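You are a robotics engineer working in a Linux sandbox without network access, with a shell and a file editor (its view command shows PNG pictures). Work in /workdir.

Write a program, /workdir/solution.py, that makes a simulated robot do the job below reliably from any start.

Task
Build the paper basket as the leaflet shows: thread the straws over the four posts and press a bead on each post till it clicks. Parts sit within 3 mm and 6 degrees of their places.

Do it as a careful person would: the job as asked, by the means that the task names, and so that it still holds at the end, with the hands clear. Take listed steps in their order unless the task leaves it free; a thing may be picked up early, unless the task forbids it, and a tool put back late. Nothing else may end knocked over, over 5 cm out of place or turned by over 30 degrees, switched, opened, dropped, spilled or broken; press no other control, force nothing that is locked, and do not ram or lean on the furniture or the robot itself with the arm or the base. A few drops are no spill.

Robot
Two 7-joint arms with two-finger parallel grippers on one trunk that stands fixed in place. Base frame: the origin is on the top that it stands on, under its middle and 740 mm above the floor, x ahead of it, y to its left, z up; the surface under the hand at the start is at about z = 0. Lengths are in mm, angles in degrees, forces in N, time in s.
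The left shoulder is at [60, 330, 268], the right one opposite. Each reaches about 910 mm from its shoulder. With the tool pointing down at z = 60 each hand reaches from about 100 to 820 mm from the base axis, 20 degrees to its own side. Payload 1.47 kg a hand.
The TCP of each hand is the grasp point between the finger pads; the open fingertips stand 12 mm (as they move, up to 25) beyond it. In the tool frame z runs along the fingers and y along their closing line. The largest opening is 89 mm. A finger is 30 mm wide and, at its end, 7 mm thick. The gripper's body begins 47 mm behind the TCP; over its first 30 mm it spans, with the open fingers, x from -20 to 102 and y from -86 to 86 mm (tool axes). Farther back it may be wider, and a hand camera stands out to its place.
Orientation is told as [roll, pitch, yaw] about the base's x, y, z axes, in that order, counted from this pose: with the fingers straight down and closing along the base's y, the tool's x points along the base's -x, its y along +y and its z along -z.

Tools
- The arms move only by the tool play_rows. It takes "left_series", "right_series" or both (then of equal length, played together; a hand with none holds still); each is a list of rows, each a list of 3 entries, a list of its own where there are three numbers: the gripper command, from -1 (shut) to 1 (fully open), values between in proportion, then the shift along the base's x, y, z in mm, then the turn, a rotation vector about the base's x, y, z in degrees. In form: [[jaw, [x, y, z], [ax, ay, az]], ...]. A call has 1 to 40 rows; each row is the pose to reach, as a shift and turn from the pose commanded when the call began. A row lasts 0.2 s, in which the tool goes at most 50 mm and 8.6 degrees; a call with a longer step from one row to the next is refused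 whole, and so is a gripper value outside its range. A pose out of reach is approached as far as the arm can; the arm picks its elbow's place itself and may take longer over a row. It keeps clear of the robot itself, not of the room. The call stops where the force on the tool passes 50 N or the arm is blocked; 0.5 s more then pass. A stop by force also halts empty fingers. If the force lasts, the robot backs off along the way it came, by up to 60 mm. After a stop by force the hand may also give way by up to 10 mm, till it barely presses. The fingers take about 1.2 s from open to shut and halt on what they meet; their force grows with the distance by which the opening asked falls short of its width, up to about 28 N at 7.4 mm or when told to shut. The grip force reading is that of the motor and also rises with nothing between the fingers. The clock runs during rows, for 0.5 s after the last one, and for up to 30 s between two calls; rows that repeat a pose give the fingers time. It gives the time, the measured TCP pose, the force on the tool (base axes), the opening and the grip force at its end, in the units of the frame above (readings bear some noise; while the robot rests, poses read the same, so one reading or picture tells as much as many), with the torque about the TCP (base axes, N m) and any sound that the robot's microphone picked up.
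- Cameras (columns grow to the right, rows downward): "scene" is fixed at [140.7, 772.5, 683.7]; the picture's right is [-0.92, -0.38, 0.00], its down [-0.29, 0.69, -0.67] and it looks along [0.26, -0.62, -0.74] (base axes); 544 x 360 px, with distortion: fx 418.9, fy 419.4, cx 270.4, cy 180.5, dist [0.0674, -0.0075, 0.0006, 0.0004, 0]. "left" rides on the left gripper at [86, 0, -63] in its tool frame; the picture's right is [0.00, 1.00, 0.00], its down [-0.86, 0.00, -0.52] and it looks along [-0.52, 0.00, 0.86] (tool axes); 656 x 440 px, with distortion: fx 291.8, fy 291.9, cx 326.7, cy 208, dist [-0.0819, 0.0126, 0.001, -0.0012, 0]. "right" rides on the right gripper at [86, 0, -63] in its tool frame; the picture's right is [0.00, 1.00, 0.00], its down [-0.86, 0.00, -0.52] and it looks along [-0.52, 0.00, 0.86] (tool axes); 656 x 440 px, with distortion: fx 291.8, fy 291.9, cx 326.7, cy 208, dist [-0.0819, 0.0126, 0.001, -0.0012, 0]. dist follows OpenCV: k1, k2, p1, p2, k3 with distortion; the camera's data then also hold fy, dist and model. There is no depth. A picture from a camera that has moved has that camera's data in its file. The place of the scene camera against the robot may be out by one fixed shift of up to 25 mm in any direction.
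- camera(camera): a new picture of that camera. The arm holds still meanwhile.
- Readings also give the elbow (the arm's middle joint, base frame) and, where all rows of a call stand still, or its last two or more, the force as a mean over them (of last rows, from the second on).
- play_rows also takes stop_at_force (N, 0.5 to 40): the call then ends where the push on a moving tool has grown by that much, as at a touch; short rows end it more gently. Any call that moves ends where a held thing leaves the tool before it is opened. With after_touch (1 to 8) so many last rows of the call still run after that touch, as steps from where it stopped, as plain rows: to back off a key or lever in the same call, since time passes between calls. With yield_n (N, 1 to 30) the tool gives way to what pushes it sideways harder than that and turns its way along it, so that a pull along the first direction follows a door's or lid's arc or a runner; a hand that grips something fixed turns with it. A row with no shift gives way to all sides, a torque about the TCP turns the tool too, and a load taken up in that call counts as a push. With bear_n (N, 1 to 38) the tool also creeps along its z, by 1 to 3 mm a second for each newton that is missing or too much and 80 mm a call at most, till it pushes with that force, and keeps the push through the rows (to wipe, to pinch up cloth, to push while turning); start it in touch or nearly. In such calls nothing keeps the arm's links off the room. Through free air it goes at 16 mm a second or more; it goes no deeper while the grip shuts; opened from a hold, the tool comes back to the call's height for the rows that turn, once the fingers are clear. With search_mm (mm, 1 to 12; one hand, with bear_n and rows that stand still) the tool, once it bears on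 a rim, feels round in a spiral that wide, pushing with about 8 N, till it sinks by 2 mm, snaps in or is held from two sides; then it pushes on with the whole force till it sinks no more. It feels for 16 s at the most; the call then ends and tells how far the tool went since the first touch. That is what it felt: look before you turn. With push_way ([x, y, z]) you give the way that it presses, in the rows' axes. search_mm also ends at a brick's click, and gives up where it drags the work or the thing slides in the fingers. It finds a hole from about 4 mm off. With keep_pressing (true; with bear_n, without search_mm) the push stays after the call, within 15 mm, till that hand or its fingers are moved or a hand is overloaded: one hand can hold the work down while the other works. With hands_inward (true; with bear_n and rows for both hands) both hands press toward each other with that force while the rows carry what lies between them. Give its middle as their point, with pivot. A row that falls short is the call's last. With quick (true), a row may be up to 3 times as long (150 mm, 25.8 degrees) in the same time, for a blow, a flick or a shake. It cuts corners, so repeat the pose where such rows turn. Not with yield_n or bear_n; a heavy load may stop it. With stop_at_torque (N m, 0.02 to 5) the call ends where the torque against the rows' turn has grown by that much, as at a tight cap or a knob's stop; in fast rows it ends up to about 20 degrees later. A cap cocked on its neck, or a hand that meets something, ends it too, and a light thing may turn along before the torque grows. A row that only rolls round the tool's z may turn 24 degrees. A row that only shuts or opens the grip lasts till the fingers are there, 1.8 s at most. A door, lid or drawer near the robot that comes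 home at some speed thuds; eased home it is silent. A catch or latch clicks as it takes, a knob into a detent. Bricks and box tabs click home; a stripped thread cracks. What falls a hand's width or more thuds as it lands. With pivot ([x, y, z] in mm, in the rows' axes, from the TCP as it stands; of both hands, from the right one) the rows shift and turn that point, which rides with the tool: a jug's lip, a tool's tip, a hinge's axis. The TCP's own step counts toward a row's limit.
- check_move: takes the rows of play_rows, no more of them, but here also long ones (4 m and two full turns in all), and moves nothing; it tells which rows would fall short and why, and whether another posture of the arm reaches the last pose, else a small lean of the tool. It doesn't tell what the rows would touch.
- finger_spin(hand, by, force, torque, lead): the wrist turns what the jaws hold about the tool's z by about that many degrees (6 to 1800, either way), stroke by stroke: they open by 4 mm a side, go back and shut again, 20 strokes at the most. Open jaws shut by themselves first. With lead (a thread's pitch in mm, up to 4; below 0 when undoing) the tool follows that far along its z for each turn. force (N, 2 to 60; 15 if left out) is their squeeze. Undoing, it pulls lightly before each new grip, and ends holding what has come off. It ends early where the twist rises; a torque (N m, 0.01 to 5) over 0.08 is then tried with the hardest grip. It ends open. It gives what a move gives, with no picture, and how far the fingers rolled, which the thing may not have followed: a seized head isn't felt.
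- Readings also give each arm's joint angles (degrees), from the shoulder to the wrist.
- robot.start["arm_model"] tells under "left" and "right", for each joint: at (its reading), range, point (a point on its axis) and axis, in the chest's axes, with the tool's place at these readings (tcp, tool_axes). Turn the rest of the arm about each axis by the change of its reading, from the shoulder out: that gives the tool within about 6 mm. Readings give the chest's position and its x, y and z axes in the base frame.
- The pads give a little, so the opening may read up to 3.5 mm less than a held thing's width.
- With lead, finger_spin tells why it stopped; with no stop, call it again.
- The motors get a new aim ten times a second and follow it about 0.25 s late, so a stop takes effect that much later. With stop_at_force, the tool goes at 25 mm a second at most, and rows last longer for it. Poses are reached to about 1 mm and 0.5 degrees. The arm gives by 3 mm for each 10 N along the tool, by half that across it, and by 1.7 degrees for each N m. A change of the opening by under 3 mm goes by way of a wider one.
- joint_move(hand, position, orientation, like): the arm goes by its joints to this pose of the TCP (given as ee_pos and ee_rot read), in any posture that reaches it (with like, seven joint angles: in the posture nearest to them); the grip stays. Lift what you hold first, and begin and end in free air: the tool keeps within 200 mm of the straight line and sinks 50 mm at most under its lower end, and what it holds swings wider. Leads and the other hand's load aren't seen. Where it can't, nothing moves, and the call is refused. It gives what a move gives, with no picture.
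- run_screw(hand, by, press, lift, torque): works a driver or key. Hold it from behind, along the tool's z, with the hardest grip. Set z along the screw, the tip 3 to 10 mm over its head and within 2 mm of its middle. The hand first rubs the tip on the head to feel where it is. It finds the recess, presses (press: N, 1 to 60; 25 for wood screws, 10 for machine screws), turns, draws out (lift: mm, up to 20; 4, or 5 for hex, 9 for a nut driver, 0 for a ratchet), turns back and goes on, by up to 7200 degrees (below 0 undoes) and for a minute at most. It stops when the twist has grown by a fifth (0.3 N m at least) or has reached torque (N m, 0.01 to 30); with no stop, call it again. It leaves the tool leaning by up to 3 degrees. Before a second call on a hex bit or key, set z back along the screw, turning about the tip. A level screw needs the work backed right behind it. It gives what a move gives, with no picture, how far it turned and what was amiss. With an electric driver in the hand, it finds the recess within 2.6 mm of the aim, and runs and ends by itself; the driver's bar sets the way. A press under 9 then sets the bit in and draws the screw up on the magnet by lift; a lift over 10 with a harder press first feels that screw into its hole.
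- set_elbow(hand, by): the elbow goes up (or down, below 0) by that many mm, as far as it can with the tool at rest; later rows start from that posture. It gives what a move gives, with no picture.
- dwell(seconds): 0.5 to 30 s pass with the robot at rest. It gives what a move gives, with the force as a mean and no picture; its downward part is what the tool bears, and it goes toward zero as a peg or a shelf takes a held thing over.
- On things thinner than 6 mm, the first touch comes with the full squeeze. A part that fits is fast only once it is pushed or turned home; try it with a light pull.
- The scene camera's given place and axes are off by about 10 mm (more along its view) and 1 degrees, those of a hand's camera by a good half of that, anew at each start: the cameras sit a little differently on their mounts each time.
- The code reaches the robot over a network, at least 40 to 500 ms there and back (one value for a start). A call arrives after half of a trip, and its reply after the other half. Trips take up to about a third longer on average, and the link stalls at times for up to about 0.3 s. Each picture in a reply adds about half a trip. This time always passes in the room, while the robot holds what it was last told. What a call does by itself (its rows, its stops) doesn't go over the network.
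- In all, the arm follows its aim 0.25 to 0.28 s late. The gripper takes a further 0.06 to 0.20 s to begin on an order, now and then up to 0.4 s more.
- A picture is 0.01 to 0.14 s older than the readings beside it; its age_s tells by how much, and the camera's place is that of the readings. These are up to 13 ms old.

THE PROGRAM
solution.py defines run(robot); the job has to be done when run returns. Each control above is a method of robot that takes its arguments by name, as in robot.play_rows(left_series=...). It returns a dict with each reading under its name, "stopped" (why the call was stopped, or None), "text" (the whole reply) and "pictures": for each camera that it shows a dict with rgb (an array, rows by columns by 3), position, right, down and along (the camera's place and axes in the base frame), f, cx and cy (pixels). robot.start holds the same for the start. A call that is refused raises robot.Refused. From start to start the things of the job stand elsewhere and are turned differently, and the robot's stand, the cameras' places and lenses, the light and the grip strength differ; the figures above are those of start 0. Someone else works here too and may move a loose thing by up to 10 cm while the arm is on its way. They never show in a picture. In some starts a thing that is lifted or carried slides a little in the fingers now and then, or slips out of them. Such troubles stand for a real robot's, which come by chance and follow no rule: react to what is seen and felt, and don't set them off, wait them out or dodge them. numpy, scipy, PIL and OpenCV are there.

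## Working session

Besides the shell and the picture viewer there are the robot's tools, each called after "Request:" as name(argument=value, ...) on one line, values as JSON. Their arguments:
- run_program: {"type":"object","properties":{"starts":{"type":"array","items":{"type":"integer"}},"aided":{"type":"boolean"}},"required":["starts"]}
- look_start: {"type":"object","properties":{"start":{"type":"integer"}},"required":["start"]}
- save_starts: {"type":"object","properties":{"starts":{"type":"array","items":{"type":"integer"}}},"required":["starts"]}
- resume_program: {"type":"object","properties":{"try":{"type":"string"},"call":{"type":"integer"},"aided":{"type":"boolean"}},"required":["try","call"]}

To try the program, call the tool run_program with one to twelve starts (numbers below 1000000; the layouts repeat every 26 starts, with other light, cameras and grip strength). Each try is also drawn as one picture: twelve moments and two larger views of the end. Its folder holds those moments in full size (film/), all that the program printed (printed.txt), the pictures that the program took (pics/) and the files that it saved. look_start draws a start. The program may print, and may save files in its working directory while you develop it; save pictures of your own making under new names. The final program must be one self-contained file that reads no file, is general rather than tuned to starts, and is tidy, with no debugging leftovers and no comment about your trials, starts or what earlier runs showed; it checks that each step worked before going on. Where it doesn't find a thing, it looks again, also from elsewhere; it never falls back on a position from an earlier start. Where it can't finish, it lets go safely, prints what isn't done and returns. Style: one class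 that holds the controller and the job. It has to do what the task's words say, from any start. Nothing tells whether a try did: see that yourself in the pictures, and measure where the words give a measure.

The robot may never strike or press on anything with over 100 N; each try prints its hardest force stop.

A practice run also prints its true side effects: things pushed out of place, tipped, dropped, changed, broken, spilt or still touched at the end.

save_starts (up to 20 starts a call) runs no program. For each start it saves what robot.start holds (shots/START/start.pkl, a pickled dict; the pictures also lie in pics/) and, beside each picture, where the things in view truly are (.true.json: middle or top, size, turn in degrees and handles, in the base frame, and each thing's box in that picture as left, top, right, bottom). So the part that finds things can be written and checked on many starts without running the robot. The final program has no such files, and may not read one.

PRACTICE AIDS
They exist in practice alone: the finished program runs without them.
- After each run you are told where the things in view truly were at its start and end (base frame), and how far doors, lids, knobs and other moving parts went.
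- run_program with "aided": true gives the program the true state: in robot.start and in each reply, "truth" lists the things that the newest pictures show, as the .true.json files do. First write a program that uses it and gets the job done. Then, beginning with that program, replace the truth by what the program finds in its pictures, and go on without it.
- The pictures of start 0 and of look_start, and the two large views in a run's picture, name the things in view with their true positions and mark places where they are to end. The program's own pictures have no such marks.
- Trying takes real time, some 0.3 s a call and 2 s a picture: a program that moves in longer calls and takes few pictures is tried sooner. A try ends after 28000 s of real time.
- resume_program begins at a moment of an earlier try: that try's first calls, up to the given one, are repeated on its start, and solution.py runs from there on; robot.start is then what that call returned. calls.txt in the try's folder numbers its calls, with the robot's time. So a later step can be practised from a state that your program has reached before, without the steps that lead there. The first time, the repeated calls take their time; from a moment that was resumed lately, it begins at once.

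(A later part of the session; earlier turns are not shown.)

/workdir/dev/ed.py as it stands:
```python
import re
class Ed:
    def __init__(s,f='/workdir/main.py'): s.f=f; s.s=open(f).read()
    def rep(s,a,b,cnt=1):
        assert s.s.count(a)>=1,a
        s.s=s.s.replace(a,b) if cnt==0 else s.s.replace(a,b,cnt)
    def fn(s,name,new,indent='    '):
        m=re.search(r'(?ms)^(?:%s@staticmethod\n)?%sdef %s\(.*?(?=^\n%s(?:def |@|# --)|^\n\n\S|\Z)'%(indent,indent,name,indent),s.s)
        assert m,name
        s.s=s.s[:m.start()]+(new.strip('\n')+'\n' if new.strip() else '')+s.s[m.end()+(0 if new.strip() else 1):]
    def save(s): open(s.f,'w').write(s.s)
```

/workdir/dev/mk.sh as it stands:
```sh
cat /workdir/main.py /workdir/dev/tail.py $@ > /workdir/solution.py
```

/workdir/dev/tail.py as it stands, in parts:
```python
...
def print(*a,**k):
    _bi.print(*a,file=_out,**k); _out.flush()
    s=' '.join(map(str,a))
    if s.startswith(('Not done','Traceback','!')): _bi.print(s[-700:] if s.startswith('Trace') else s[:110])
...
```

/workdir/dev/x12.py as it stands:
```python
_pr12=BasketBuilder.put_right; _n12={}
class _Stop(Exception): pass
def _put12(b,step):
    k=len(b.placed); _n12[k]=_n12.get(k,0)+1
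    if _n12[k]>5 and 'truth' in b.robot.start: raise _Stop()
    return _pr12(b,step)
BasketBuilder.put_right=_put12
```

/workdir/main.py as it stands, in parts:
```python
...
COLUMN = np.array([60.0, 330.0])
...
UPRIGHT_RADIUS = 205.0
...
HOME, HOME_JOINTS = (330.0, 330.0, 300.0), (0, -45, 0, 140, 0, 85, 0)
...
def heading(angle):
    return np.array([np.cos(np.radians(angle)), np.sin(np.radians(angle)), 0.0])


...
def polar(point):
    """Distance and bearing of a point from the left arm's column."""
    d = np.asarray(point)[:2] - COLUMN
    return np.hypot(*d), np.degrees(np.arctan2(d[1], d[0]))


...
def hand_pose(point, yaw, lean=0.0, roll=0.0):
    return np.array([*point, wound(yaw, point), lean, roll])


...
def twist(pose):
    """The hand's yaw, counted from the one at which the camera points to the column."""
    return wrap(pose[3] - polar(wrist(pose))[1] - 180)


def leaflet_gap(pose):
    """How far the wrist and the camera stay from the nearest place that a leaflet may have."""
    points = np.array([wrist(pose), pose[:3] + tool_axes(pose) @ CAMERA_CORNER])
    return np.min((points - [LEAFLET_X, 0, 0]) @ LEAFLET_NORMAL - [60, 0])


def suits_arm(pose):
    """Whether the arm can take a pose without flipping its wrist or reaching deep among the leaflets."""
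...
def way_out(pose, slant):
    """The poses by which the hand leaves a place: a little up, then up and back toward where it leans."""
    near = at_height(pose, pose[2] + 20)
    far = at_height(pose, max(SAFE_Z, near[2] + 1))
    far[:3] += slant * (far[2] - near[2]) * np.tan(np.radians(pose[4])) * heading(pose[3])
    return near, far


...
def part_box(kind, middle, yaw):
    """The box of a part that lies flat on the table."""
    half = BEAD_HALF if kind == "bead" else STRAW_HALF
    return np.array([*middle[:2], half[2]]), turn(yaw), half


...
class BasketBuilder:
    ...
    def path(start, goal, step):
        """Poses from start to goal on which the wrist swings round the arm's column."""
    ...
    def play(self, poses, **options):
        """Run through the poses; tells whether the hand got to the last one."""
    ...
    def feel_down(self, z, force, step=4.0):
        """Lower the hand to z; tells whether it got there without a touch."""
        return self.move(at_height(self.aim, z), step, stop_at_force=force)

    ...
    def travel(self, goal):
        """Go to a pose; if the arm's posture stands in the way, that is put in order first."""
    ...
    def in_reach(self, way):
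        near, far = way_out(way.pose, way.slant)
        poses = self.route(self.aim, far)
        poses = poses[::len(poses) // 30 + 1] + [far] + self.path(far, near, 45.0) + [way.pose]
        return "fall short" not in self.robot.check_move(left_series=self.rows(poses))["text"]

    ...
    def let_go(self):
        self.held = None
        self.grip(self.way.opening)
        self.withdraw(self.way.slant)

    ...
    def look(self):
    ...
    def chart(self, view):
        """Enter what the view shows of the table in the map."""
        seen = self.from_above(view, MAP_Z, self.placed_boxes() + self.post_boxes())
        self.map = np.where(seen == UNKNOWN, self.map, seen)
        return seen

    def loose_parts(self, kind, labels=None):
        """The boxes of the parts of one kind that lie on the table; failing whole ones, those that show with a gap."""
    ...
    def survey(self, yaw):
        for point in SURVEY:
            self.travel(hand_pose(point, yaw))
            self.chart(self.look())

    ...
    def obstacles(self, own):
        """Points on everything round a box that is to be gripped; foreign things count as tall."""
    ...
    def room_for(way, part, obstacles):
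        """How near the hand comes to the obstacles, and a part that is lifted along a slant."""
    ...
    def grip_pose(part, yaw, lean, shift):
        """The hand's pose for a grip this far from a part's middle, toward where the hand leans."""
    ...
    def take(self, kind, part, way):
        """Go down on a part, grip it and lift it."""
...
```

Request:
run_program(starts=[84], aided=true)

```text
start 84: the program ran to its end; ended at 63 s after 484 calls; force stops 0; side effects: none; picture: runs/038_start84/film.png
truly, at the start (base frame, mm): basket base middle [352.0, 238.0, 38.0], turned -96.0 degrees; blue straw middle [326.0, 68.0, 6.0], turned -95.0 degrees; blue straw middle [273.0, 406.0, 6.0], turned -96.0 degrees; black straw middle [365.0, 450.0, 6.0], turned -84.0 degrees; black straw middle [138.0, 168.0, 6.0], turned -120.0 degrees; purple straw middle [177.0, 385.0, 6.0], turned -88.0 degrees; purple straw middle [414.0, 71.0, 6.0], turned -96.0 degrees; black straw middle [274.0, 47.0, 6.0], turned -105.0 degrees; black straw middle [312.0, 453.0, 6.0], turned -91.0 degrees; teal straw middle [475.0, 399.0, 6.0], turned -89.0 degrees; teal straw middle [364.0, 61.0, 6.0], turned -90.0 degrees; wooden bead middle [160.0, 261.0, 8.0], turned 12.0 degrees; wooden bead middle [234.0, 333.0, 8.0], turned -4.0 degrees; wooden bead middle [232.0, 251.0, 8.0], turned -18.0 degrees; wooden bead middle [241.0, 158.0, 8.0], turned -20.0 degrees; leaflet middle [602.0, 199.0, 133.0], turned -91.0 degrees
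truly, at the end (base frame, mm): basket base middle [352.0, 238.0, 38.0], turned -96.0 degrees; blue straw middle [326.0, 68.0, 6.0], turned -95.0 degrees; blue straw middle [273.0, 406.0, 6.0], turned -96.0 degrees; black straw middle [365.0, 450.0, 6.0], turned -84.0 degrees; black straw middle [138.0, 168.0, 6.0], turned -120.0 degrees; purple straw middle [177.0, 385.0, 6.0], turned -88.0 degrees; purple straw middle [414.0, 71.0, 6.0], turned -96.0 degrees; black straw middle [274.0, 47.0, 6.0], turned -105.0 degrees; black straw middle [312.0, 453.0, 6.0], turned -91.0 degrees; teal straw middle [475.0, 399.0, 6.0], turned -89.0 degrees; teal straw middle [364.0, 61.0, 6.0], turned -90.0 degrees; wooden bead middle [160.0, 261.0, 8.0], turned 12.0 degrees; wooden bead middle [234.0, 333.0, 8.0], turned -4.0 degrees; wooden bead middle [232.0, 251.0, 8.0], turned -18.0 degrees; wooden bead middle [241.0, 158.0, 8.0], turned -20.0 degrees; leaflet middle [602.0, 199.0, 133.0], turned -91.0 degrees
7 42 -45:116(157) -30:116(165) -15:110(172) -6:108(177) 6:106(-177) 15:110(-172) 30:114(-165) 45:114(-158)
7 50 -45:114(159) -30:112(166) -15:110(173) -6:104(177) 6:104(-177) 15:108(-173) 30:112(-166) 45:114(-159)
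7 56 -45:112(161) -30:112(167) -15:106(173) -6:102(177) 6:100(-177) 15:106(-173) 30:110(-167) 45:112(-161)
7 62 -45:110(162) -30:108(168) -15:104(174) -6:100(177) 6:98(-177) 15:102(-174) 30:106(-168) 45:110(-162)
7 68 -45:108(163) -30:104(168) -15:100(174) -6:100(177) 6:96(-177) 15:98(-174) 30:104(-168) 45:106(-163)
-50 42 -45:110(158) -30:108(165) -15:100(173) -6:98(177) 6:104(-177) 15:106(-172) 30:110(-165) 45:110(-158)
-50 50 -45:108(160) -30:104(167) -15:98(173) -6:96(177) 6:102(-177) 15:104(-173) 30:106(-167) 45:108(-160)
-50 56 -45:104(162) -30:100(168) -15:94(174) -6:94(177) 6:98(-177) 15:100(-174) 30:106(-167) 45:108(-161)
-50 62 -45:102(163) -30:96(169) -15:92(174) -6:92(177) 6:94(-177) 15:100(-174) 30:102(-168) 45:104(-162)
-50 68 -45:98(164) -30:94(169) -15:90(174) -6:88(177) 6:92(-177) 15:94(-174) 30:100(-169) 45:102(-163)
```

```bash
cd /workdir/dev; python3 - <<'EOF'
from ed import Ed
e=Ed()
e.rep('''    return (radius >= UPRIGHT_RADIUS - 15 * pose[4:].any() and abs(twist(pose)) <= 165 and outward < 0.17
            and leaflet_gap(pose) > -45)''','''    return (radius >= UPRIGHT_RADIUS - 15 * pose[4:].any() and abs(twist(pose)) <= 165 + 10 * (pose[4] > 55)
            and outward < 0.17 and leaflet_gap(pose) > -45)''')
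e.rep('''        shifts = (-6, 0, 9) if kind == "bead" else (0, 25, -25, 50, -50, 60, -60)
        ways = []
        for (lean, slant), shift in product(((0, 0), (20, 0), (35, 1), (35, 0), (50, 1), (50, 0), (62, 1)), shifts):
''','''        leans = ((0, 0), (20, 0), (35, 1), (35, 0), (50, 1), (50, 0), (62, 1), (68, 1))
        shifts = (-6, 0, 3, 9) if kind == "bead" else (0, 25, -25, 50, -50, 60, -60)
        ways = []
        for (lean, slant), shift in product(leans, shifts):
''')
e.rep('''            if kind == "bead" and lean * shift < 0:
''','''            if kind == "bead" and shift not in ((0, 3) if lean else (-6, 0, 9)):
''')
e.rep('''+ 2 * max(0, 110 - polar(pose)[0])''','''+ 3 * max(0, 120 - polar(pose)[0])''')
e.save()
EOF
cat > x14.py <<'EOF'
# plant each bead near the column before it is fetched
_add14=BasketBuilder.add
def _plant(b,step):
    if step.kind=='bead' and 'truth' in b.robot.start:
        rng=np.random.default_rng(int(abs(b.robot.start['left_ee_pos'][0]*1000))+len(b.placed))
        b.left_at,b.regrip_yaw,b.missed=None,None,[]
        def mk(part,yaw):
            w=SimpleNamespace(pose=b.grip_pose(part,yaw,66,2),opening=28.0,shift=2,slant=1,cost=0); w.room=b.room_for(w,part,b.obstacles(part)); return w
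        good=lambda w: w.room>4 and suits_arm(w.pose) and leaflet_gap(w.pose)>0 and b.in_reach(w)
        try:
            done=False
            for part in b.loose_parts('bead'):
                for k in range(25):
                    bearing,r,side=rng.uniform(-75,40),rng.uniform(94,110),rng.choice([1,-1])
                    goal=part_box('bead',COLUMN+r*heading(bearing)[:2],0)
                    if any(np.linalg.norm(p[0]-goal[0])<35 for p in b.loose_parts('bead')): continue
                    to=mk(goal,bearing+side*14)
                    if not good(to): continue
                    way=next(filter(good,(mk(part,polar(part[0])[1]+side*o) for o in (30,45,60,75))),None)
                    if way is None: continue
                    b.opening=28.0; b.travel(way_out(way.pose,1)[1]); b.take('bead',part,way)
                    near,far=way_out(to.pose,1); b.travel(far); b.play(b.path(far,near,15.0)); b.way=to; b.feel_down(to.pose[2]-1,3,2.0); b.let_go(); b.chart(b.look())
                    print('! planted r %.0f bearing %.0f'%(r,bearing)); done=True; break
                if done: break
            b.travel(hand_pose(HOME,-180)); b.survey(-90)
            if done:
                f=b.find; b.find=lambda kind,g: (b.__dict__.pop('find'),min(b.loose_parts('bead'),key=lambda p:np.linalg.norm(p[0]-goal[0])))[1]
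        except Trouble: b.travel(hand_pose(HOME,-180)); b.survey(-90)
    return _add14(b,step)
BasketBuilder.add=_plant
EOF
cd ..; awk 'length>120' main.py; sh dev/mk.sh dev/x12.py dev/x14.py
```

```text
(no output)
```

Request:
run_program(starts=[84,11,16,23], aided=true)

```text
start 84: the program ran to its end; ended at 634 s after 334 calls; force stops 0; side effects: none; picture: runs/039_start84/film.png
truly, at the start (base frame, mm): basket base middle [352.0, 238.0, 38.0], turned -96.0 degrees; blue straw middle [326.0, 68.0, 6.0], turned -95.0 degrees; blue straw middle [273.0, 406.0, 6.0], turned -96.0 degrees; black straw middle [365.0, 450.0, 6.0], turned -84.0 degrees; black straw middle [138.0, 168.0, 6.0], turned -120.0 degrees; purple straw middle [177.0, 385.0, 6.0], turned -88.0 degrees; purple straw middle [414.0, 71.0, 6.0], turned -96.0 degrees; black straw middle [274.0, 47.0, 6.0], turned -105.0 degrees; black straw middle [312.0, 453.0, 6.0], turned -91.0 degrees; teal straw middle [475.0, 399.0, 6.0], turned -89.0 degrees; teal straw middle [364.0, 61.0, 6.0], turned -90.0 degrees; wooden bead middle [160.0, 261.0, 8.0], turned 12.0 degrees; wooden bead middle [234.0, 333.0, 8.0], turned -4.0 degrees; wooden bead middle [232.0, 251.0, 8.0], turned -18.0 degrees; wooden bead middle [241.0, 158.0, 8.0], turned -20.0 degrees; leaflet middle [602.0, 199.0, 133.0], turned -91.0 degrees
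truly, at the end (base frame, mm): basket base middle [356.0, 236.0, 38.0], turned -97.0 degrees; blue straw middle [405.0, 229.0, 14.0], turned -97.0 degrees; blue straw middle [307.0, 241.0, 14.0], turned -97.0 degrees; black straw middle [363.0, 285.0, 25.0], turned 173.0 degrees; black straw middle [350.0, 186.0, 47.0], turned -8.0 degrees; purple straw middle [307.0, 242.0, 36.0], turned -97.0 degrees; purple straw middle [405.0, 229.0, 36.0], turned -97.0 degrees; black straw middle [350.0, 186.0, 25.0], turned -8.0 degrees; black straw middle [362.0, 285.0, 47.0], turned -7.0 degrees; teal straw middle [307.0, 242.0, 58.0], turned -97.0 degrees; teal straw middle [405.0, 229.0, 58.0], turned -97.0 degrees; wooden bead middle [300.0, 192.0, 71.0], turned -23.0 degrees; wooden bead middle [313.0, 292.0, 71.0], turned 10.0 degrees; wooden bead middle [412.0, 279.0, 71.0], turned 128.0 degrees; wooden bead middle [399.0, 180.0, 71.0], turned -7.0 degrees; leaflet middle [602.0, 199.0, 133.0], turned -91.0 degrees
! part 9: the fingers missed a bead part
! planted r 106 bearing 16
! part 11: the fingers missed a bead part
! part 12: a part slipped out of the fingers

start 11: the program ran to its end; ended at 759 s after 390 calls; force stops 0; side effects: none; picture: runs/039_start11/film.png
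truly, at the start (base frame, mm): basket base middle [338.0, 235.0, 38.0], turned -70.0 degrees; blue straw middle [318.0, 62.0, 6.0], turned -97.0 degrees; blue straw middle [267.0, 405.0, 6.0], turned -89.0 degrees; black straw middle [351.0, 433.0, 6.0], turned -88.0 degrees; black straw middle [173.0, 38.0, 6.0], turned -115.0 degrees; purple straw middle [181.0, 436.0, 6.0], turned -55.0 degrees; purple straw middle [399.0, 47.0, 6.0], turned -90.0 degrees; black straw middle [251.0, 46.0, 6.0], turned -85.0 degrees; black straw middle [317.0, 411.0, 6.0], turned -89.0 degrees; teal straw middle [413.0, 415.0, 6.0], turned -81.0 degrees; teal straw middle [365.0, 39.0, 6.0], turned -91.0 degrees; wooden bead middle [160.0, 276.0, 8.0], turned 20.0 degrees; wooden bead middle [227.0, 330.0, 8.0], turned 13.0 degrees; wooden bead middle [226.0, 260.0, 8.0], turned -21.0 degrees; wooden bead middle [152.0, 234.0, 8.0], turned 23.0 degrees; bearing block middle [408.0, -90.0, 14.0], turned -96.0 degrees
truly, at the end (base frame, mm): basket base middle [345.0, 233.0, 38.0], turned -71.0 degrees; blue straw middle [298.0, 217.0, 14.0], turned -71.0 degrees; blue straw middle [392.0, 249.0, 14.0], turned 109.0 degrees; black straw middle [329.0, 281.0, 47.0], turned 19.0 degrees; black straw middle [362.0, 186.0, 47.0], turned 19.0 degrees; purple straw middle [298.0, 217.0, 36.0], turned -71.0 degrees; purple straw middle [391.0, 250.0, 36.0], turned -71.0 degrees; black straw middle [361.0, 186.0, 25.0], turned 19.0 degrees; black straw middle [329.0, 280.0, 25.0], turned 19.0 degrees; teal straw middle [391.0, 250.0, 58.0], turned 109.0 degrees; teal straw middle [298.0, 218.0, 58.0], turned -71.0 degrees; wooden bead middle [376.0, 297.0, 71.0], turned -161.0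 degrees; wooden bead middle [314.0, 170.0, 71.0], turned -130.0 degrees; wooden bead middle [281.0, 264.0, 71.0], turned -143.0 degrees; wooden bead middle [408.0, 202.0, 71.0], turned 34.0 degrees; leaflet middle [618.0, 255.0, 133.0], turned -81.0 degrees
! part 0: the fingers missed a blue part
! planted r 106 bearing 27
! planted r 106 bearing -69
! planted r 105 bearing -69
! part 12: the fingers missed a bead part

start 16: the program ran to its end; ended at 659 s after 365 calls; force stops 0; side effects: none; picture: runs/039_start16/film.png
truly, at the start (base frame, mm): basket base middle [384.0, 248.0, 38.0], turned -94.0 degrees; blue straw middle [322.0, 46.0, 6.0], turned -91.0 degrees; blue straw middle [267.0, 349.0, 6.0], turned -86.0 degrees; black straw middle [452.0, 416.0, 6.0], turned -88.0 degrees; black straw middle [153.0, 60.0, 6.0], turned -125.0 degrees; purple straw middle [190.0, 402.0, 6.0], turned -85.0 degrees; purple straw middle [427.0, 65.0, 6.0], turned -58.0 degrees; black straw middle [272.0, 37.0, 6.0], turned -74.0 degrees; black straw middle [321.0, 456.0, 6.0], turned -77.0 degrees; teal straw middle [398.0, 428.0, 6.0], turned -92.0 degrees; teal straw middle [359.0, 59.0, 6.0], turned -83.0 degrees; wooden bead middle [160.0, 266.0, 8.0], turned -10.0 degrees; wooden bead middle [255.0, 166.0, 8.0], turned -15.0 degrees; wooden bead middle [258.0, 249.0, 8.0], turned 7.0 degrees; wooden bead middle [287.0, 130.0, 8.0], turned 9.0 degrees; bearing block middle [408.0, -90.0, 14.0], turned -96.0 degrees
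truly, at the end (base frame, mm): basket base middle [386.0, 247.0, 38.0], turned -94.0 degrees; blue straw middle [435.0, 244.0, 14.0], turned -94.0 degrees; blue straw middle [336.0, 251.0, 14.0], turned -94.0 degrees; black straw middle [390.0, 297.0, 25.0], turned -4.0 degrees; black straw middle [383.0, 197.0, 47.0], turned 176.0 degrees; purple straw middle [337.0, 250.0, 36.0], turned -94.0 degrees; purple straw middle [437.0, 243.0, 36.0], turned -94.0 degrees; black straw middle [383.0, 198.0, 25.0], turned -4.0 degrees; black straw middle [390.0, 296.0, 47.0], turned -4.0 degrees; teal straw middle [436.0, 244.0, 58.0], turned -94.0 degrees; teal straw middle [336.0, 250.0, 58.0], turned -94.0 degrees; wooden bead middle [433.0, 194.0, 71.0], turned -49.0 degrees; wooden bead middle [340.0, 301.0, 71.0], turned 155.0 degrees; wooden bead middle [333.0, 201.0, 71.0], turned -3.0 degrees; wooden bead middle [440.0, 294.0, 71.0], turned -111.0 degrees; leaflet middle [599.0, 374.0, 133.0], turned -88.0 degrees
! planted r 104 bearing -70
! planted r 105 bearing -54
! planted r 102 bearing 36

start 23: the program ran to its end; ended at 667 s after 367 calls; force stops 0; side effects: none; picture: runs/039_start23/film.png
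truly, at the start (base frame, mm): basket base middle [356.0, 241.0, 38.0], turned -104.0 degrees; blue straw middle [318.0, 57.0, 6.0], turned -86.0 degrees; blue straw middle [163.0, 394.0, 6.0], turned -92.0 degrees; black straw middle [364.0, 430.0, 6.0], turned -91.0 degrees; black straw middle [168.0, 102.0, 6.0], turned -103.0 degrees; purple straw middle [234.0, 395.0, 6.0], turned -125.0 degrees; purple straw middle [409.0, 66.0, 6.0], turned -95.0 degrees; black straw middle [247.0, 78.0, 6.0], turned -104.0 degrees; black straw middle [316.0, 419.0, 6.0], turned -86.0 degrees; teal straw middle [430.0, 453.0, 6.0], turned -119.0 degrees; teal straw middle [361.0, 64.0, 6.0], turned -94.0 degrees; wooden bead middle [173.0, 233.0, 8.0], turned 13.0 degrees; wooden bead middle [247.0, 275.0, 8.0], turned 13.0 degrees; wooden bead middle [226.0, 205.0, 8.0], turned -11.0 degrees; wooden bead middle [184.0, 290.0, 8.0], turned 32.0 degrees; leaflet middle [605.0, 232.0, 133.0], turned -97.0 degrees
truly, at the end (base frame, mm): basket base middle [357.0, 237.0, 38.0], turned -103.0 degrees; blue straw middle [406.0, 226.0, 14.0], turned -103.0 degrees; blue straw middle [309.0, 248.0, 14.0], turned -103.0 degrees; black straw middle [369.0, 285.0, 47.0], turned 167.0 degrees; black straw middle [346.0, 188.0, 47.0], turned -13.0 degrees; purple straw middle [309.0, 248.0, 36.0], turned -103.0 degrees; purple straw middle [407.0, 226.0, 36.0], turned -103.0 degrees; black straw middle [346.0, 189.0, 25.0], turned -13.0 degrees; black straw middle [369.0, 286.0, 25.0], turned 168.0 degrees; teal straw middle [309.0, 248.0, 58.0], turned -103.0 degrees; teal straw middle [406.0, 226.0, 58.0], turned -103.0 degrees; wooden bead middle [395.0, 177.0, 71.0], turned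 -31.0 degrees; wooden bead middle [298.0, 199.0, 71.0], turned 13.0 degrees; wooden bead middle [320.0, 297.0, 71.0], turned 178.0 degrees; wooden bead middle [417.0, 275.0, 71.0], turned 168.0 degrees; leaflet middle [605.0, 232.0, 133.0], turned -97.0 degrees
! planted r 102 bearing -66
! planted r 100 bearing 20
! planted r 108 bearing -59
```

```bash
cd /workdir; cp dev/main_v9.py solution.py; for d in runs/039_*; do echo $d; awk '/planted/{p=1} p' $d/log.txt | grep "planted\|  take\|^!\|^#\|stopped.*limit\|out of reach" | grep -v "shift 2 op 28\|slant 0 cost [0-9]\.\|slant 0 cost 1[0-9]\." | sed 's/  */ /g' | cut -c1-125 | head -14; done
```

```text
runs/039_start11
! planted r 106 bearing 27
 take bead [151.6 375.2 7.5] 0.0 grip [169.6 376.7 27. 4.7 62. 0. ] shift 3 op 30.0 slant 1 cost 78.3
! planted r 106 bearing -69
 take bead [ 97.5 234.6 7.5] 0.0 grip [ 98.5 219.6 27. -86. 62. 0. ] shift 0 op 30.0 slant 1 cost 78.6
! planted r 105 bearing -69
 take bead [ 98.8 235.1 7.5] 0.0 grip [ 95.5 217.4 27. -100.5 62. 0. ] shift 3 op 30.0 slant 1 cost 76.1
! part 12: the fingers missed a bead part
 take bead [223.4 329.4 7.5] 0.0 grip [ 225.2 338.8 29.6 -280.9 50. 0. ] shift 0 op 30.0 slant 1 cost 53.6
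runs/039_start16
! planted r 104 bearing -70
 take bead [ 95.2 236. 7.5] 0.0 grip [ 94.2 218. 27. -93.2 62. 0. ] shift 3 op 30.0 slant 1 cost 77.1
! planted r 105 bearing -54
 take bead [121. 247.6 7.5] 0.0 grip [120. 229.6 27. -93.2 62. 0. ] shift 3 op 30.0 slant 1 cost 75.2
! planted r 102 bearing 36
 take bead [139.6 388.8 7.5] 0.0 grip [159.7 392.9 25.3 11.5 68. 0. ] shift 3 op 30.0 slant 1 cost 82.3
runs/039_start23
! planted r 102 bearing -66
 take bead [102.7 237. 7.5] 0.0 grip [ 98.9 219.4 27. -102. 62. 0. ] shift 3 op 30.0 slant 1 cost 95.1
! planted r 100 bearing 20
 take bead [153.1 363. 7.5] 0.0 grip [ 170.4 374.1 25.3 -327.3 68. 0. ] shift 3 op 30.0 slant 1 cost 82.7
! planted r 108 bearing -59
 take bead [116.6 238.8 7.5] 0.0 grip [ 114.6 229.5 29.6 -102.3 50. 0. ] shift 0 op 30.0 slant 1 cost 67.8
 take bead [246.5 275.6 7.5] 0.0 grip [ 246.1 273.6 31.1 -102.7 35. 0. ] shift 0 op 25.0 slant 1 cost 52.1
runs/039_start84
! planted r 106 bearing 16
 take bead [158.7 356.3 7.5] 0.0 grip [ 171. 372.7 25.3 -306.9 68. 0. ] shift 3 op 30.0 slant 1 cost 79.0
! part 11: the fingers missed a bead part
 take bead [234.2 332.8 7.5] 0.0 grip [ 235. 334.7 31.1 -292.2 35. 0. ] shift 0 op 30.0 slant 1 cost 51.4
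 .313 t594 [201.8, 80.1, 121.3] [-0.1, 65.7, -53.3] Fz -0.8 op 0.1 ['left hand out of reach, approached as far as the arm can
! part 12: a part slipped out of the fingers
```

```bash
cd /workdir; ls; ls dev; md5sum main.py solution.py dev/main_v*.py; wc -l main.py
```

```text
dev
main.py
pics
runs
shots
solution.py
start0
a.png
b.png
ba0.py
cal_left.npy
cal_right.npy
cases.py
col.py
e.py
e30.py
e31.py
e32.py
e33.py
e34.py
e35.py
e36.py
e37.py
ed.py
edit1.py
edit2.py
edit3.py
edit4.py
geo.py
j.py
lg.py
lib0.py
main_v1.py
main_v2.py
main_v3.py
main_v4.py
main_v5.py
main_v6.py
main_v7.py
main_v8_roll.py
main_v9.py
mk.sh
mont.py
moves.py
off.py
sheet.py
sheet0.png
sheet1.png
sheet2.png
sum.py
t.png
t1.py
t10.py
t11.py
t12.py
t13.py
t14.py
t15.py
t16.py
t17.py
t18.py
t19.py
t2.py
t20.py
t3.py
t30.py
t4.py
t5.py
t6.py
t7.py
t8.py
t9.py
t_roll.py
t_rows.py
tail.py
wrap.py
x1.py
x10.py
x12.py
x13.py
x14.py
x2.py
x3.py
x4.py
x5.py
x6.py
x7.py
x8.py
x9.py
9d1289c86065eeca6ac8321085c43064  main.py
c7f68c22e81f8a792df411a65796ad76  solution.py
5ae6701c63ec526c73e35eecbae2ce04  dev/main_v1.py
2609ee72e79b1c8f1eeea4c6e8e3670c  dev/main_v2.py
49898538d0aa627e4761babe1673a390  dev/main_v3.py
2754c772b9e66566712f90e8d4ff3a47  dev/main_v4.py
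7039bd59be9f2726f71ccbedf0743eb4  dev/main_v5.py
fdf2707f0afff15e93501623c01e9f0a  dev/main_v6.py
71c4c1c77a96f356f7282939da6b3a44  dev/main_v7.py
a2b6c73c2a00d330a9b865ab0414f6a6  dev/main_v8_roll.py
c7f68c22e81f8a792df411a65796ad76  dev/main_v9.py
1297 main.py
```

```bash
cd /workdir; diff dev/main_v9.py main.py; ls runs | tail -8
```

```text
109,110c109,110
<     return (radius >= UPRIGHT_RADIUS - 15 * pose[4:].any() and abs(twist(pose)) <= 165 and outward < 0.17
<             and leaflet_gap(pose) > -45)
---
>     return (radius >= UPRIGHT_RADIUS - 15 * pose[4:].any() and abs(twist(pose)) <= 165 + 10 * (pose[4] > 55)
>             and outward < 0.17 and leaflet_gap(pose) > -45)
749c749,750
<         shifts = (-6, 0, 9) if kind == "bead" else (0, 25, -25, 50, -50, 60, -60)
---
>         leans = ((0, 0), (20, 0), (35, 1), (35, 0), (50, 1), (50, 0), (62, 1), (68, 1))
>         shifts = (-6, 0, 3, 9) if kind == "bead" else (0, 25, -25, 50, -50, 60, -60)
751c752
<         for (lean, slant), shift in product(((0, 0), (20, 0), (35, 1), (35, 0), (50, 1), (50, 0), (62, 1)), shifts):
---
>         for (lean, slant), shift in product(leans, shifts):
754c755
<             if kind == "bead" and lean * shift < 0:
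---
>             if kind == "bead" and shift not in ((0, 3) if lean else (-6, 0, 9)):
762c763
<                          + max(0, 235 - polar(wrist(pose))[0]) / 3 * (lean != 0) + 2 * max(0, 110 - polar(pose)[0])
---
>                          + max(0, 235 - polar(wrist(pose))[0]) / 3 * (lean != 0) + 3 * max(0, 120 - polar(pose)[0])
036_start90
036_start91
037_start84
038_start84
039_start11
039_start16
039_start23
039_start84
```

```bash
cd /workdir; grep -n -i leaflet runs/039_start11/log.txt | head -20; ls runs/039_start11; cat runs/039_start11/printed.txt | head -40
```

```text
268:      .202 pic 48 ['wooden bead [154. 376.   8.] y110.0 t0', 'leaflet [618. 255. 133.] y-81.0 t0']
calls.txt
film
film.png
log.pkl
log.txt
map_152.png
map_180.png
map_227.png
map_279.png
map_328.png
pics
printed.txt
solution.py
! part 0: the fingers missed a blue part
! planted r 106 bearing 27
! planted r 106 bearing -69
! planted r 105 bearing -69
! part 12: the fingers missed a bead part
```

```bash
cd /workdir; sed -n 1,420p main.py
```

```text
"""Build the straw basket with the left arm and its hand camera.

The camera's mount is calibrated on the basket's base.  Each part is then found, gripped upright
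(parts close to the arm's column are first shifted outward with a leaning hand), measured in the
fingers together with the posts, and lowered by feel.  After any mishap the basket and the table are
looked over, a stray part is put right, and the step is begun anew.

Lengths are in mm, angles in degrees.  A pose of the hand is (x, y, z, yaw, lean, roll); a box is
(middle, axes, half sizes); a part's place in the hand is (x, y, z, pitch, yaw) in the tool's axes.
"""
from itertools import islice, product
from types import SimpleNamespace

import cv2
import numpy as np
from scipy import ndimage
from scipy.optimize import least_squares
from scipy.spatial.transform import Rotation

# The kit, and the leaflet's layers from the bottom up; the first runs from left to right.
LAYERS = ("blue", "black", "purple", "black", "teal")
STRAW_HALF = np.array([64.0, 6.5, 5.5])
BEAD_HALF = np.array([8.5, 8.5, 7.5])
STRAW_ROUNDING, HOLE_RADIUS = 4.0, 2.6
PLATE_HALF, PLATE_TOP = 66.0, 8.0
POST_OFFSET, POST_RADIUS, POST_TOP = 50.0, 1.9, 77.0
POSTS = POST_OFFSET * np.array([(1, 1, 0), (-1, 1, 0), (-1, -1, 0), (1, -1, 0)])
LAYER_HEIGHT = 2 * STRAW_HALF[2]

# The robot.
COLUMN = np.array([60.0, 330.0])
TOOL_DOWN = np.diag([-1.0, 1.0, -1.0])
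FULL_OPENING = 89.0
FINGER_REACH = 25.0
FINGER_HALF_WIDTH = 15.0
TIP_GAP = 2.0
WRIST_LENGTH = 170.0
CAMERA_CORNER = np.array([104.0, 0.0, -47.0])
UPRIGHT_RADIUS = 205.0
SAFE_Z, HIGH_Z = 120.0, 170.0
HOME, HOME_JOINTS = (330.0, 330.0, 300.0), (0, -45, 0, 140, 0, 85, 0)

# The table: the robot stands at its near side, leaflets lean back from the far one, and another kit lies on the right.
STAND_X, LEAFLET_X, OTHER_KIT_Y = 20.0, 430.0, -45.0
LEAFLET_NORMAL = np.array([-0.81, 0.0, 0.59])
MAP_ORIGIN, MAP_SIZE, MAP_Z = np.array([-40.0, -140.0]), (640, 780), 6.0
SURVEY = ((290, 430, 220), (290, 90, 220))
UNKNOWN, TABLE, PLATE, OTHER = range(4)
LABEL = {"blue": 5, "black": 6, "purple": 7, "teal": 8, "bead": 9}
UP = np.array([0.0, 0.0, 1.0])


class Trouble(Exception):
    """A step did not work."""


def turn(yaw, lean=0.0, roll=0.0):
    return Rotation.from_euler("ZYX", [yaw, lean, roll], degrees=True).as_matrix()


def heading(angle):
    return np.array([np.cos(np.radians(angle)), np.sin(np.radians(angle)), 0.0])


def wrap(angle, period=360.0):
    return (angle + period / 2) % period - period / 2


def polar(point):
    """Distance and bearing of a point from the left arm's column."""
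    d = np.asarray(point)[:2] - COLUMN
    return np.hypot(*d), np.degrees(np.arctan2(d[1], d[0]))


def wound(yaw, point):
    """The same yaw, wound so that the wrist's last joint stays in its range at this point."""
    middle = polar(point)[1] - 180
    return middle + wrap(yaw - middle)


def hand_pose(point, yaw, lean=0.0, roll=0.0):
    return np.array([*point, wound(yaw, point), lean, roll])


def at_height(pose, z):
    return np.array([pose[0], pose[1], z, *pose[3:]])


def wrist(pose):
    return pose[:3] + turn(*pose[3:]) @ UP * WRIST_LENGTH


def twist(pose):
    """The hand's yaw, counted from the one at which the camera points to the column."""
    return wrap(pose[3] - polar(wrist(pose))[1] - 180)


def leaflet_gap(pose):
    """How far the wrist and the camera stay from the nearest place that a leaflet may have."""
    points = np.array([wrist(pose), pose[:3] + tool_axes(pose) @ CAMERA_CORNER])
    return np.min((points - [LEAFLET_X, 0, 0]) @ LEAFLET_NORMAL - [60, 0])


def suits_arm(pose):
    """Whether the arm can take a pose without flipping its wrist or reaching deep among the leaflets."""
    place = wrist(pose)
    radius, bearing = polar(place)
    outward = (pose[:3] - place) @ heading(bearing) / WRIST_LENGTH
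    return (radius >= UPRIGHT_RADIUS - 15 * pose[4:].any() and abs(twist(pose)) <= 165 + 10 * (pose[4] > 55)
            and outward < 0.17 and leaflet_gap(pose) > -45)


def way_out(pose, slant):
    """The poses by which the hand leaves a place: a little up, then up and back toward where it leans."""
    near = at_height(pose, pose[2] + 20)
    far = at_height(pose, max(SAFE_Z, near[2] + 1))
    far[:3] += slant * (far[2] - near[2]) * np.tan(np.radians(pose[4])) * heading(pose[3])
    return near, far


def tool_axes(pose):
    return turn(*pose[3:]) @ TOOL_DOWN


def hand_boxes(pose, opening):
    """Boxes round the fingers, their linkage, the gripper's body and the camera."""
    gap = opening / 2
    tip = FINGER_REACH - 13 * (opening / FULL_OPENING) ** 3
    spans = [((-47, -55, -200), (47, 55, -77)), ((20, -18, -110), CAMERA_CORNER + [0, 18, 0])]
    for side in (-1, 1):
        spans += [((-15, side * gap, tip - 24), (15, side * (gap + 8.5), tip)),
                  ((-16, side * gap, tip - 50), (16, side * (gap + 15), tip - 14)),
                  ((-20, side * (gap - 1), -77), (20, side * (gap + 42), tip - 48))]
    axes = tool_axes(pose)
    return [(pose[:3] + axes @ np.add(a, b) / 2, axes, np.abs(np.subtract(b, a)) / 2) for a, b in spans]


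def part_box(kind, middle, yaw):
    """The box of a part that lies flat on the table."""
    half = BEAD_HALF if kind == "bead" else STRAW_HALF
    return np.array([*middle[:2], half[2]]), turn(yaw), half


def box_yaw(box):
    return np.degrees(np.arctan2(box[1][1, 0], box[1][0, 0]))


def lowest(box):
    middle, axes, half = box
    return middle[2] - np.abs(axes[2]) @ half


def box_distance(points, box):
    """Signed distance of points from a box."""
    middle, axes, half = box
    d = np.abs((points - middle) @ axes) - half
    return np.linalg.norm(np.maximum(d, 0), axis=-1) + np.minimum(d.max(axis=-1), 0)


def hidden(points, eye, boxes, margin=1.5):
    """Which of the points the boxes hide from the eye."""
    result = np.zeros(len(points), bool)
    for middle, axes, half in boxes:
        start, ray = (eye - middle) @ axes, (points - eye) @ axes + 1e-9
        a, b = (-half - margin - start) / ray, (half + margin - start) / ray
        enter, leave = np.minimum(a, b).max(axis=1), np.maximum(a, b).min(axis=1)
        result |= (enter < leave) & (enter < 1) & (leave > 0)
    return result


def colour_labels(image):
    """A label for each pixel of a picture in which the table is (1, 1, 1)."""
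    hue, sat, value = cv2.split(cv2.cvtColor(cv2.GaussianBlur(image, (0, 0), 0.7), cv2.COLOR_RGB2HSV))
    labels = np.full(hue.shape, OTHER, np.uint8)
    labels[sat < 0.22] = TABLE
    labels[(hue > 42) & (hue < 66) & (sat > 0.3)] = LABEL["bead"]
    labels[(hue > 175) & (hue <= 200) & (sat > 0.4)] = LABEL["teal"]
    labels[(hue > 200) & (hue <= 226) & (sat > 0.33)] = PLATE
    labels[(hue > 200) & (hue <= 226) & (sat > 0.73)] = LABEL["blue"]
    labels[(hue > 226) & (hue < 265) & (sat > 0.3)] = LABEL["purple"]
    labels[(value < 0.33) & (value * sat < 0.08)] = LABEL["black"]
    return labels


def sample(image, pixels, mode=cv2.INTER_LINEAR):
    """The image's values at a two-dimensional array of pixels."""
    return cv2.remap(image, pixels.astype(np.float32), None, mode, borderMode=cv2.BORDER_REPLICATE)


def outline(*pieces, slack=1.0):
    """An array of points, each with its tangent, outward normal, colour step across the edge and slack."""
    return np.concatenate([np.stack(np.broadcast_arrays(*piece, slack), axis=1) for piece in pieces])


def circle(middle, radius, angles, step=(0, 0, 0)):
    a = np.radians(angles)
    out = np.stack([np.cos(a), np.sin(a), 0 * a], axis=1)
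    return middle + radius * out, np.cross(UP, out), out, step


def bead_edge(middle, eye, step):
    """The silhouette of an upright bead as the eye sees it, as a piece of an outline."""
    rims = outline(*[circle(middle + UP * z * s, radius, np.arange(0, 360, 10))
                     for radius, z in ((6.65, BEAD_HALF[2]), (8.35, 5.05)) for s in (-1, 1)])
    rays = (rims[:, 0] - eye) @ np.linalg.svd([middle - eye])[2].T
    hull = cv2.convexHull((1000 * rays[:, 1:] / rays[:, :1]).astype(np.float32), returnPoints=False).ravel()
    return rims[hull, 0], rims[hull, 1], rims[hull, 0] - middle, step


def straw_edges(middle, yaw, eye):
    """The two long pieces of the silhouette of a level straw."""
    along = heading(yaw)
    out = np.cross(along, middle - eye)
    out /= np.linalg.norm(out)
    corner = turn(yaw) @ (np.sign(out @ turn(yaw)) * (STRAW_HALF - STRAW_ROUNDING) * [0, 1, 1]) + STRAW_ROUNDING * out
    return [(middle + s * corner + np.linspace(-38, 38, 9)[:, None] * along, along, s * out, (0, 0, 0))
            for s in (-1, 1)]


def leaflet_steps():
    """Kind, middle, yaw and half sizes of the parts in the base's axes, in the order of building."""
    steps = []
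    for layer, kind in enumerate(LAYERS):
        yaw, z = 90.0 * (layer % 2), PLATE_TOP + (layer + 0.5) * LAYER_HEIGHT
        steps += [(kind, side * POST_OFFSET * heading(yaw + 90) + z * UP, yaw, STRAW_HALF) for side in (1, -1)]
    z = PLATE_TOP + len(LAYERS) * LAYER_HEIGHT + BEAD_HALF[2]
    steps += [("bead", post + z * UP, 0.0, BEAD_HALF) for post in POSTS]
    return [SimpleNamespace(kind=kind, middle=middle, yaw=yaw, half=half) for kind, middle, yaw, half in steps]


def beads_in(cells):
    """Middle and yaw of each bead in a patch of map cells of their colour."""
    for count in range(1, len(POSTS) + 1):
        _, owners, middles = cv2.kmeans(cells.astype(np.float32), count, None, (cv2.TERM_CRITERIA_MAX_ITER, 20, 0), 5,
                                        cv2.KMEANS_PP_CENTERS)
        sizes = np.bincount(owners.ravel(), minlength=count)
        spread = np.linalg.norm(cells - middles[owners.ravel()], axis=1).max()
        if 190 < sizes.min() and sizes.max() < 520 and spread < 16.5:
            return [(middle, 0.0) for middle in middles if middle[0] < LEAFLET_X + 70 and middle[1] > OTHER_KIT_Y]
    return []


def straws_in(cells):
    """Middle and yaw of each whole straw in a patch of map cells of one colour."""
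    found = []
    while len(cells) > 700:
        best = (0, None, None)
        for yaw in range(0, 180, 2):
            across = cells @ heading(yaw + 90)[:2]
            low = across.min()
            counts = np.convolve(np.bincount((across - low).astype(int), minlength=13), np.ones(13), "same")
            if counts.max() > best[0]:
                best = (counts.max(), yaw, low + counts.argmax() + 0.5)
        if best[0] < 700:
            break
        near = np.abs(cells @ heading(best[1] + 90)[:2] - best[2]) < 11
        band, cells = cells[near], cells[~near]
        axis = np.linalg.eigh(np.cov(band.T))[1][:, 1]
        low, high = np.percentile(band @ axis, [1, 99])
        if 116 < high - low < 142 and len(band) > 8 * (high - low):
            middle = band.mean(axis=0)
            middle += axis * ((low + high) / 2 - middle @ axis)
            found.append((middle, np.degrees(np.arctan2(axis[1], axis[0]))))
    return found


class BasketBuilder:
    def __init__(self, robot):
        self.robot = robot
        self.reading = robot.start
        self.opening = FULL_OPENING
        self.aim = self.measured(self.reading["left_joint angles"][6] - 180 + polar(self.reading["left_ee_pos"])[1])
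        self.aim_variance = 0.1
        picture, axes = robot.start["pictures"]["left"], tool_axes(self.aim)
        given = axes.T @ np.array([picture["right"], picture["down"], picture["along"]]).T
        self.mount_axes = Rotation.from_matrix(given).as_matrix()
        self.mount_place = axes.T @ (picture["position"] - self.aim[:3])
        self.mount_error = np.zeros(6)
        self.base = None
        self.placed = []
        self.way = SimpleNamespace(opening=26.0, slant=0)
        self.held = None
        self.clicked = False
        self.left_at = None
        self.regrip_yaw = None
        self.missed = []
        self.map = np.full(MAP_SIZE, UNKNOWN, np.uint8)
        self.cells = np.stack(np.indices(MAP_SIZE), axis=-1) + MAP_ORIGIN

    # ------------------------------------------------------------------ moving

    def measured(self, yaw_near=None):
        roll, lean, yaw = self.reading["left_ee_rot"]
        yaw_near = self.aim[3] if yaw_near is None else yaw_near
        return np.array([*self.reading["left_ee_pos"], yaw_near + wrap(yaw - yaw_near), lean, roll])

    @staticmethod
    def path(start, goal, step):
        """Poses from start to goal on which the wrist swings round the arm's column."""
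        first, last = (np.array([*polar(wrist(pose)), *pose[2:]]) for pose in (start, goal))

        def poses(count):
            for r, bearing, z, *angles in np.linspace(first, last, count + 1):
                place = COLUMN + (r * heading(bearing) - turn(*angles) @ UP * WRIST_LENGTH)[:2]
                yield np.array([*place, z, *angles])

        length = 8 * np.linalg.norm(np.diff([pose[:3] for pose in poses(8)], axis=0), axis=1).max()
        yaw, lean, roll = np.abs(last - first)[3:]
        return list(poses(int(max(length / step, np.hypot(yaw + roll, lean) / 8)) + 1))[1:]

    def rows(self, poses):
        jaw, back = 2 * self.opening / FULL_OPENING - 1, turn(*self.aim[3:]).T
        rows, last = [], np.zeros(3)
        for pose in poses:
            vector = Rotation.from_matrix(turn(*pose[3:]) @ back).as_rotvec(degrees=True)
            if np.linalg.norm(vector - last) > 180:
                vector *= 1 - 360 / np.linalg.norm(vector)
            rows.append([jaw, (pose[:3] - self.aim[:3]).tolist(), vector.tolist()])
            last = vector
        return rows

    def notice(self, reading):
        """Take in a reading: a bead may have clicked or sprung off, and a part may have left the fingers."""
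        self.reading = reading
        heard = " ".join(line for line in reading["text"].splitlines() if line.startswith("heard"))
        self.clicked = (self.clicked or "snap" in heard) and "pop" not in heard
        if self.held and reading["left_opening"] < self.held.width - 5:
            self.resume_from_here()
            self.left_at = self.aim[:2]
            self.let_go()
            raise Trouble("a part slipped out of the fingers")

    def resume_from_here(self):
        self.aim = self.measured(wound(self.reading["left_ee_rot"][2], self.reading["left_ee_pos"]))
        self.aim_variance = 1.0

    def play(self, poses, **options):
        """Run through the poses; tells whether the hand got to the last one."""
        for first in range(0, len(poses), 40):
            chunk = poses[first:first + 40]
            self.notice(self.robot.play_rows(left_series=self.rows(chunk), **options))
            if self.reading["stopped"] or "out of reach" in self.reading["text"]:
                self.resume_from_here()
                return False
            # Every landing has its own small error, so the commanded pose is estimated over many.
            noise = min(0.5 + np.linalg.norm(chunk[-1][:3] - self.aim[:3]) / 100, 1.5) ** 2
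            gain = 0.0 if self.pressing() else self.aim_variance / (self.aim_variance + noise)
            self.aim = chunk[-1].copy()
            self.aim[:3] += gain * (self.reading["left_ee_pos"] - self.aim[:3])
            self.aim_variance = self.aim_variance * (1 - gain) + 0.003
        return True

    def move(self, goal, step=45.0, rest=0, **options):
        return self.play(self.path(self.aim, goal, step) + [goal] * rest, **options)

    def feel_down(self, z, force, step=4.0):
        """Lower the hand to z; tells whether it got there without a touch."""
        return self.move(at_height(self.aim, z), step, stop_at_force=force)

    def pressing(self):
        return self.reading["left_wrist_force"][2] > 3

    def route(self, start, goal):
        """Up, across above the posts, and down; a hand that swings round straightens, lest the wrist flip."""
        stops = [start, at_height(start, max(start[2], SAFE_Z)), at_height(goal, max(goal[2], SAFE_Z)), goal]
        if twist(start) * twist(goal) < 0 and np.abs([*start[4:], *goal[4:]]).max() > 16:
            share = twist(start) / (twist(start) - twist(goal))
            first, last = (np.array([*polar(wrist(pose)), pose[2]]) for pose in stops[1:3])
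            radius, bearing, z = first + share * (last - first)
            stops.insert(2, hand_pose((*(COLUMN + max(radius, 240) * heading(bearing)[:2]), z), bearing - 180))
        return [pose for a, b in zip(stops, stops[1:]) if np.abs(a - b).max() > 0.01 for pose in self.path(a, b, 45.0)]

    def travel(self, goal):
        """Go to a pose; if the arm's posture stands in the way, that is put in order first."""
        for _ in range(3):
            if self.play(self.route(self.aim, goal) + [goal]):
                return
            if not self.reading["stopped"]:
                self.reset_posture()
            elif "left the tool" not in self.reading["stopped"]:
                break
        raise Trouble("the hand could not get to where it was sent")

    def reset_posture(self):
        """High above the table, bring the elbow back over the column and the wrist to its usual side."""
        self.move(at_height(self.aim, max(self.aim[2], HIGH_Z + 30)))
        self.play(self.route(self.aim, hand_pose(HOME, -180)))
        for shift in ((0, 0, 0), (40, 0, 120), (0, 120, 200)):
            try:
                self.reading = self.robot.joint_move(hand="left", position=np.add(HOME, shift).tolist(),
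                                                     orientation=[0, 0, 180], like=list(HOME_JOINTS))
            except self.robot.Refused:
                continue
            self.resume_from_here()
            return

    def in_reach(self, way):
        near, far = way_out(way.pose, way.slant)
        poses = self.route(self.aim, far)
        poses = poses[::len(poses) // 30 + 1] + [far] + self.path(far, near, 45.0) + [way.pose]
        return "fall short" not in self.robot.check_move(left_series=self.rows(poses))["text"]

    def withdraw(self, slant=0):
        near, far = way_out(self.aim, slant)
        self.play(self.path(self.aim, near, 15.0) + self.path(near, far, 45.0))

    def grip(self, opening):
        self.opening = opening
        self.notice(self.robot.play_rows(left_series=self.rows([self.aim] * 2)))
        return self.reading["left_opening"]

    def let_go(self):
        self.held = None
        self.grip(self.way.opening)
        self.withdraw(self.way.slant)

    def park_right_arm(self):
        shift = np.array([300.0, -300.0, 350.0]) - self.reading["right_ee_pos"]
        count = int(np.linalg.norm(shift) / 45) + 1
        self.reading = self.robot.play_rows(
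```

```bash
cd /workdir; ls shots | head -40; grep -h -A3 -i '"leaflet' shots/11/pics/*scene*.true.json 2>/dev/null | head -30; ls shots/11 shots/11/pics 2>/dev/null
```

```text
0
1
10
11
12
13
14
15
16
17
18
19
2
20
21
22
23
24
25
3
4
5
6
7
8
9
shots/11:
pics
start.pkl

shots/11/pics:
000_left.json
000_left.png
000_left.true.json
000_right.json
000_right.png
000_right.true.json
000_scene.json
000_scene.png
000_scene.true.json
```

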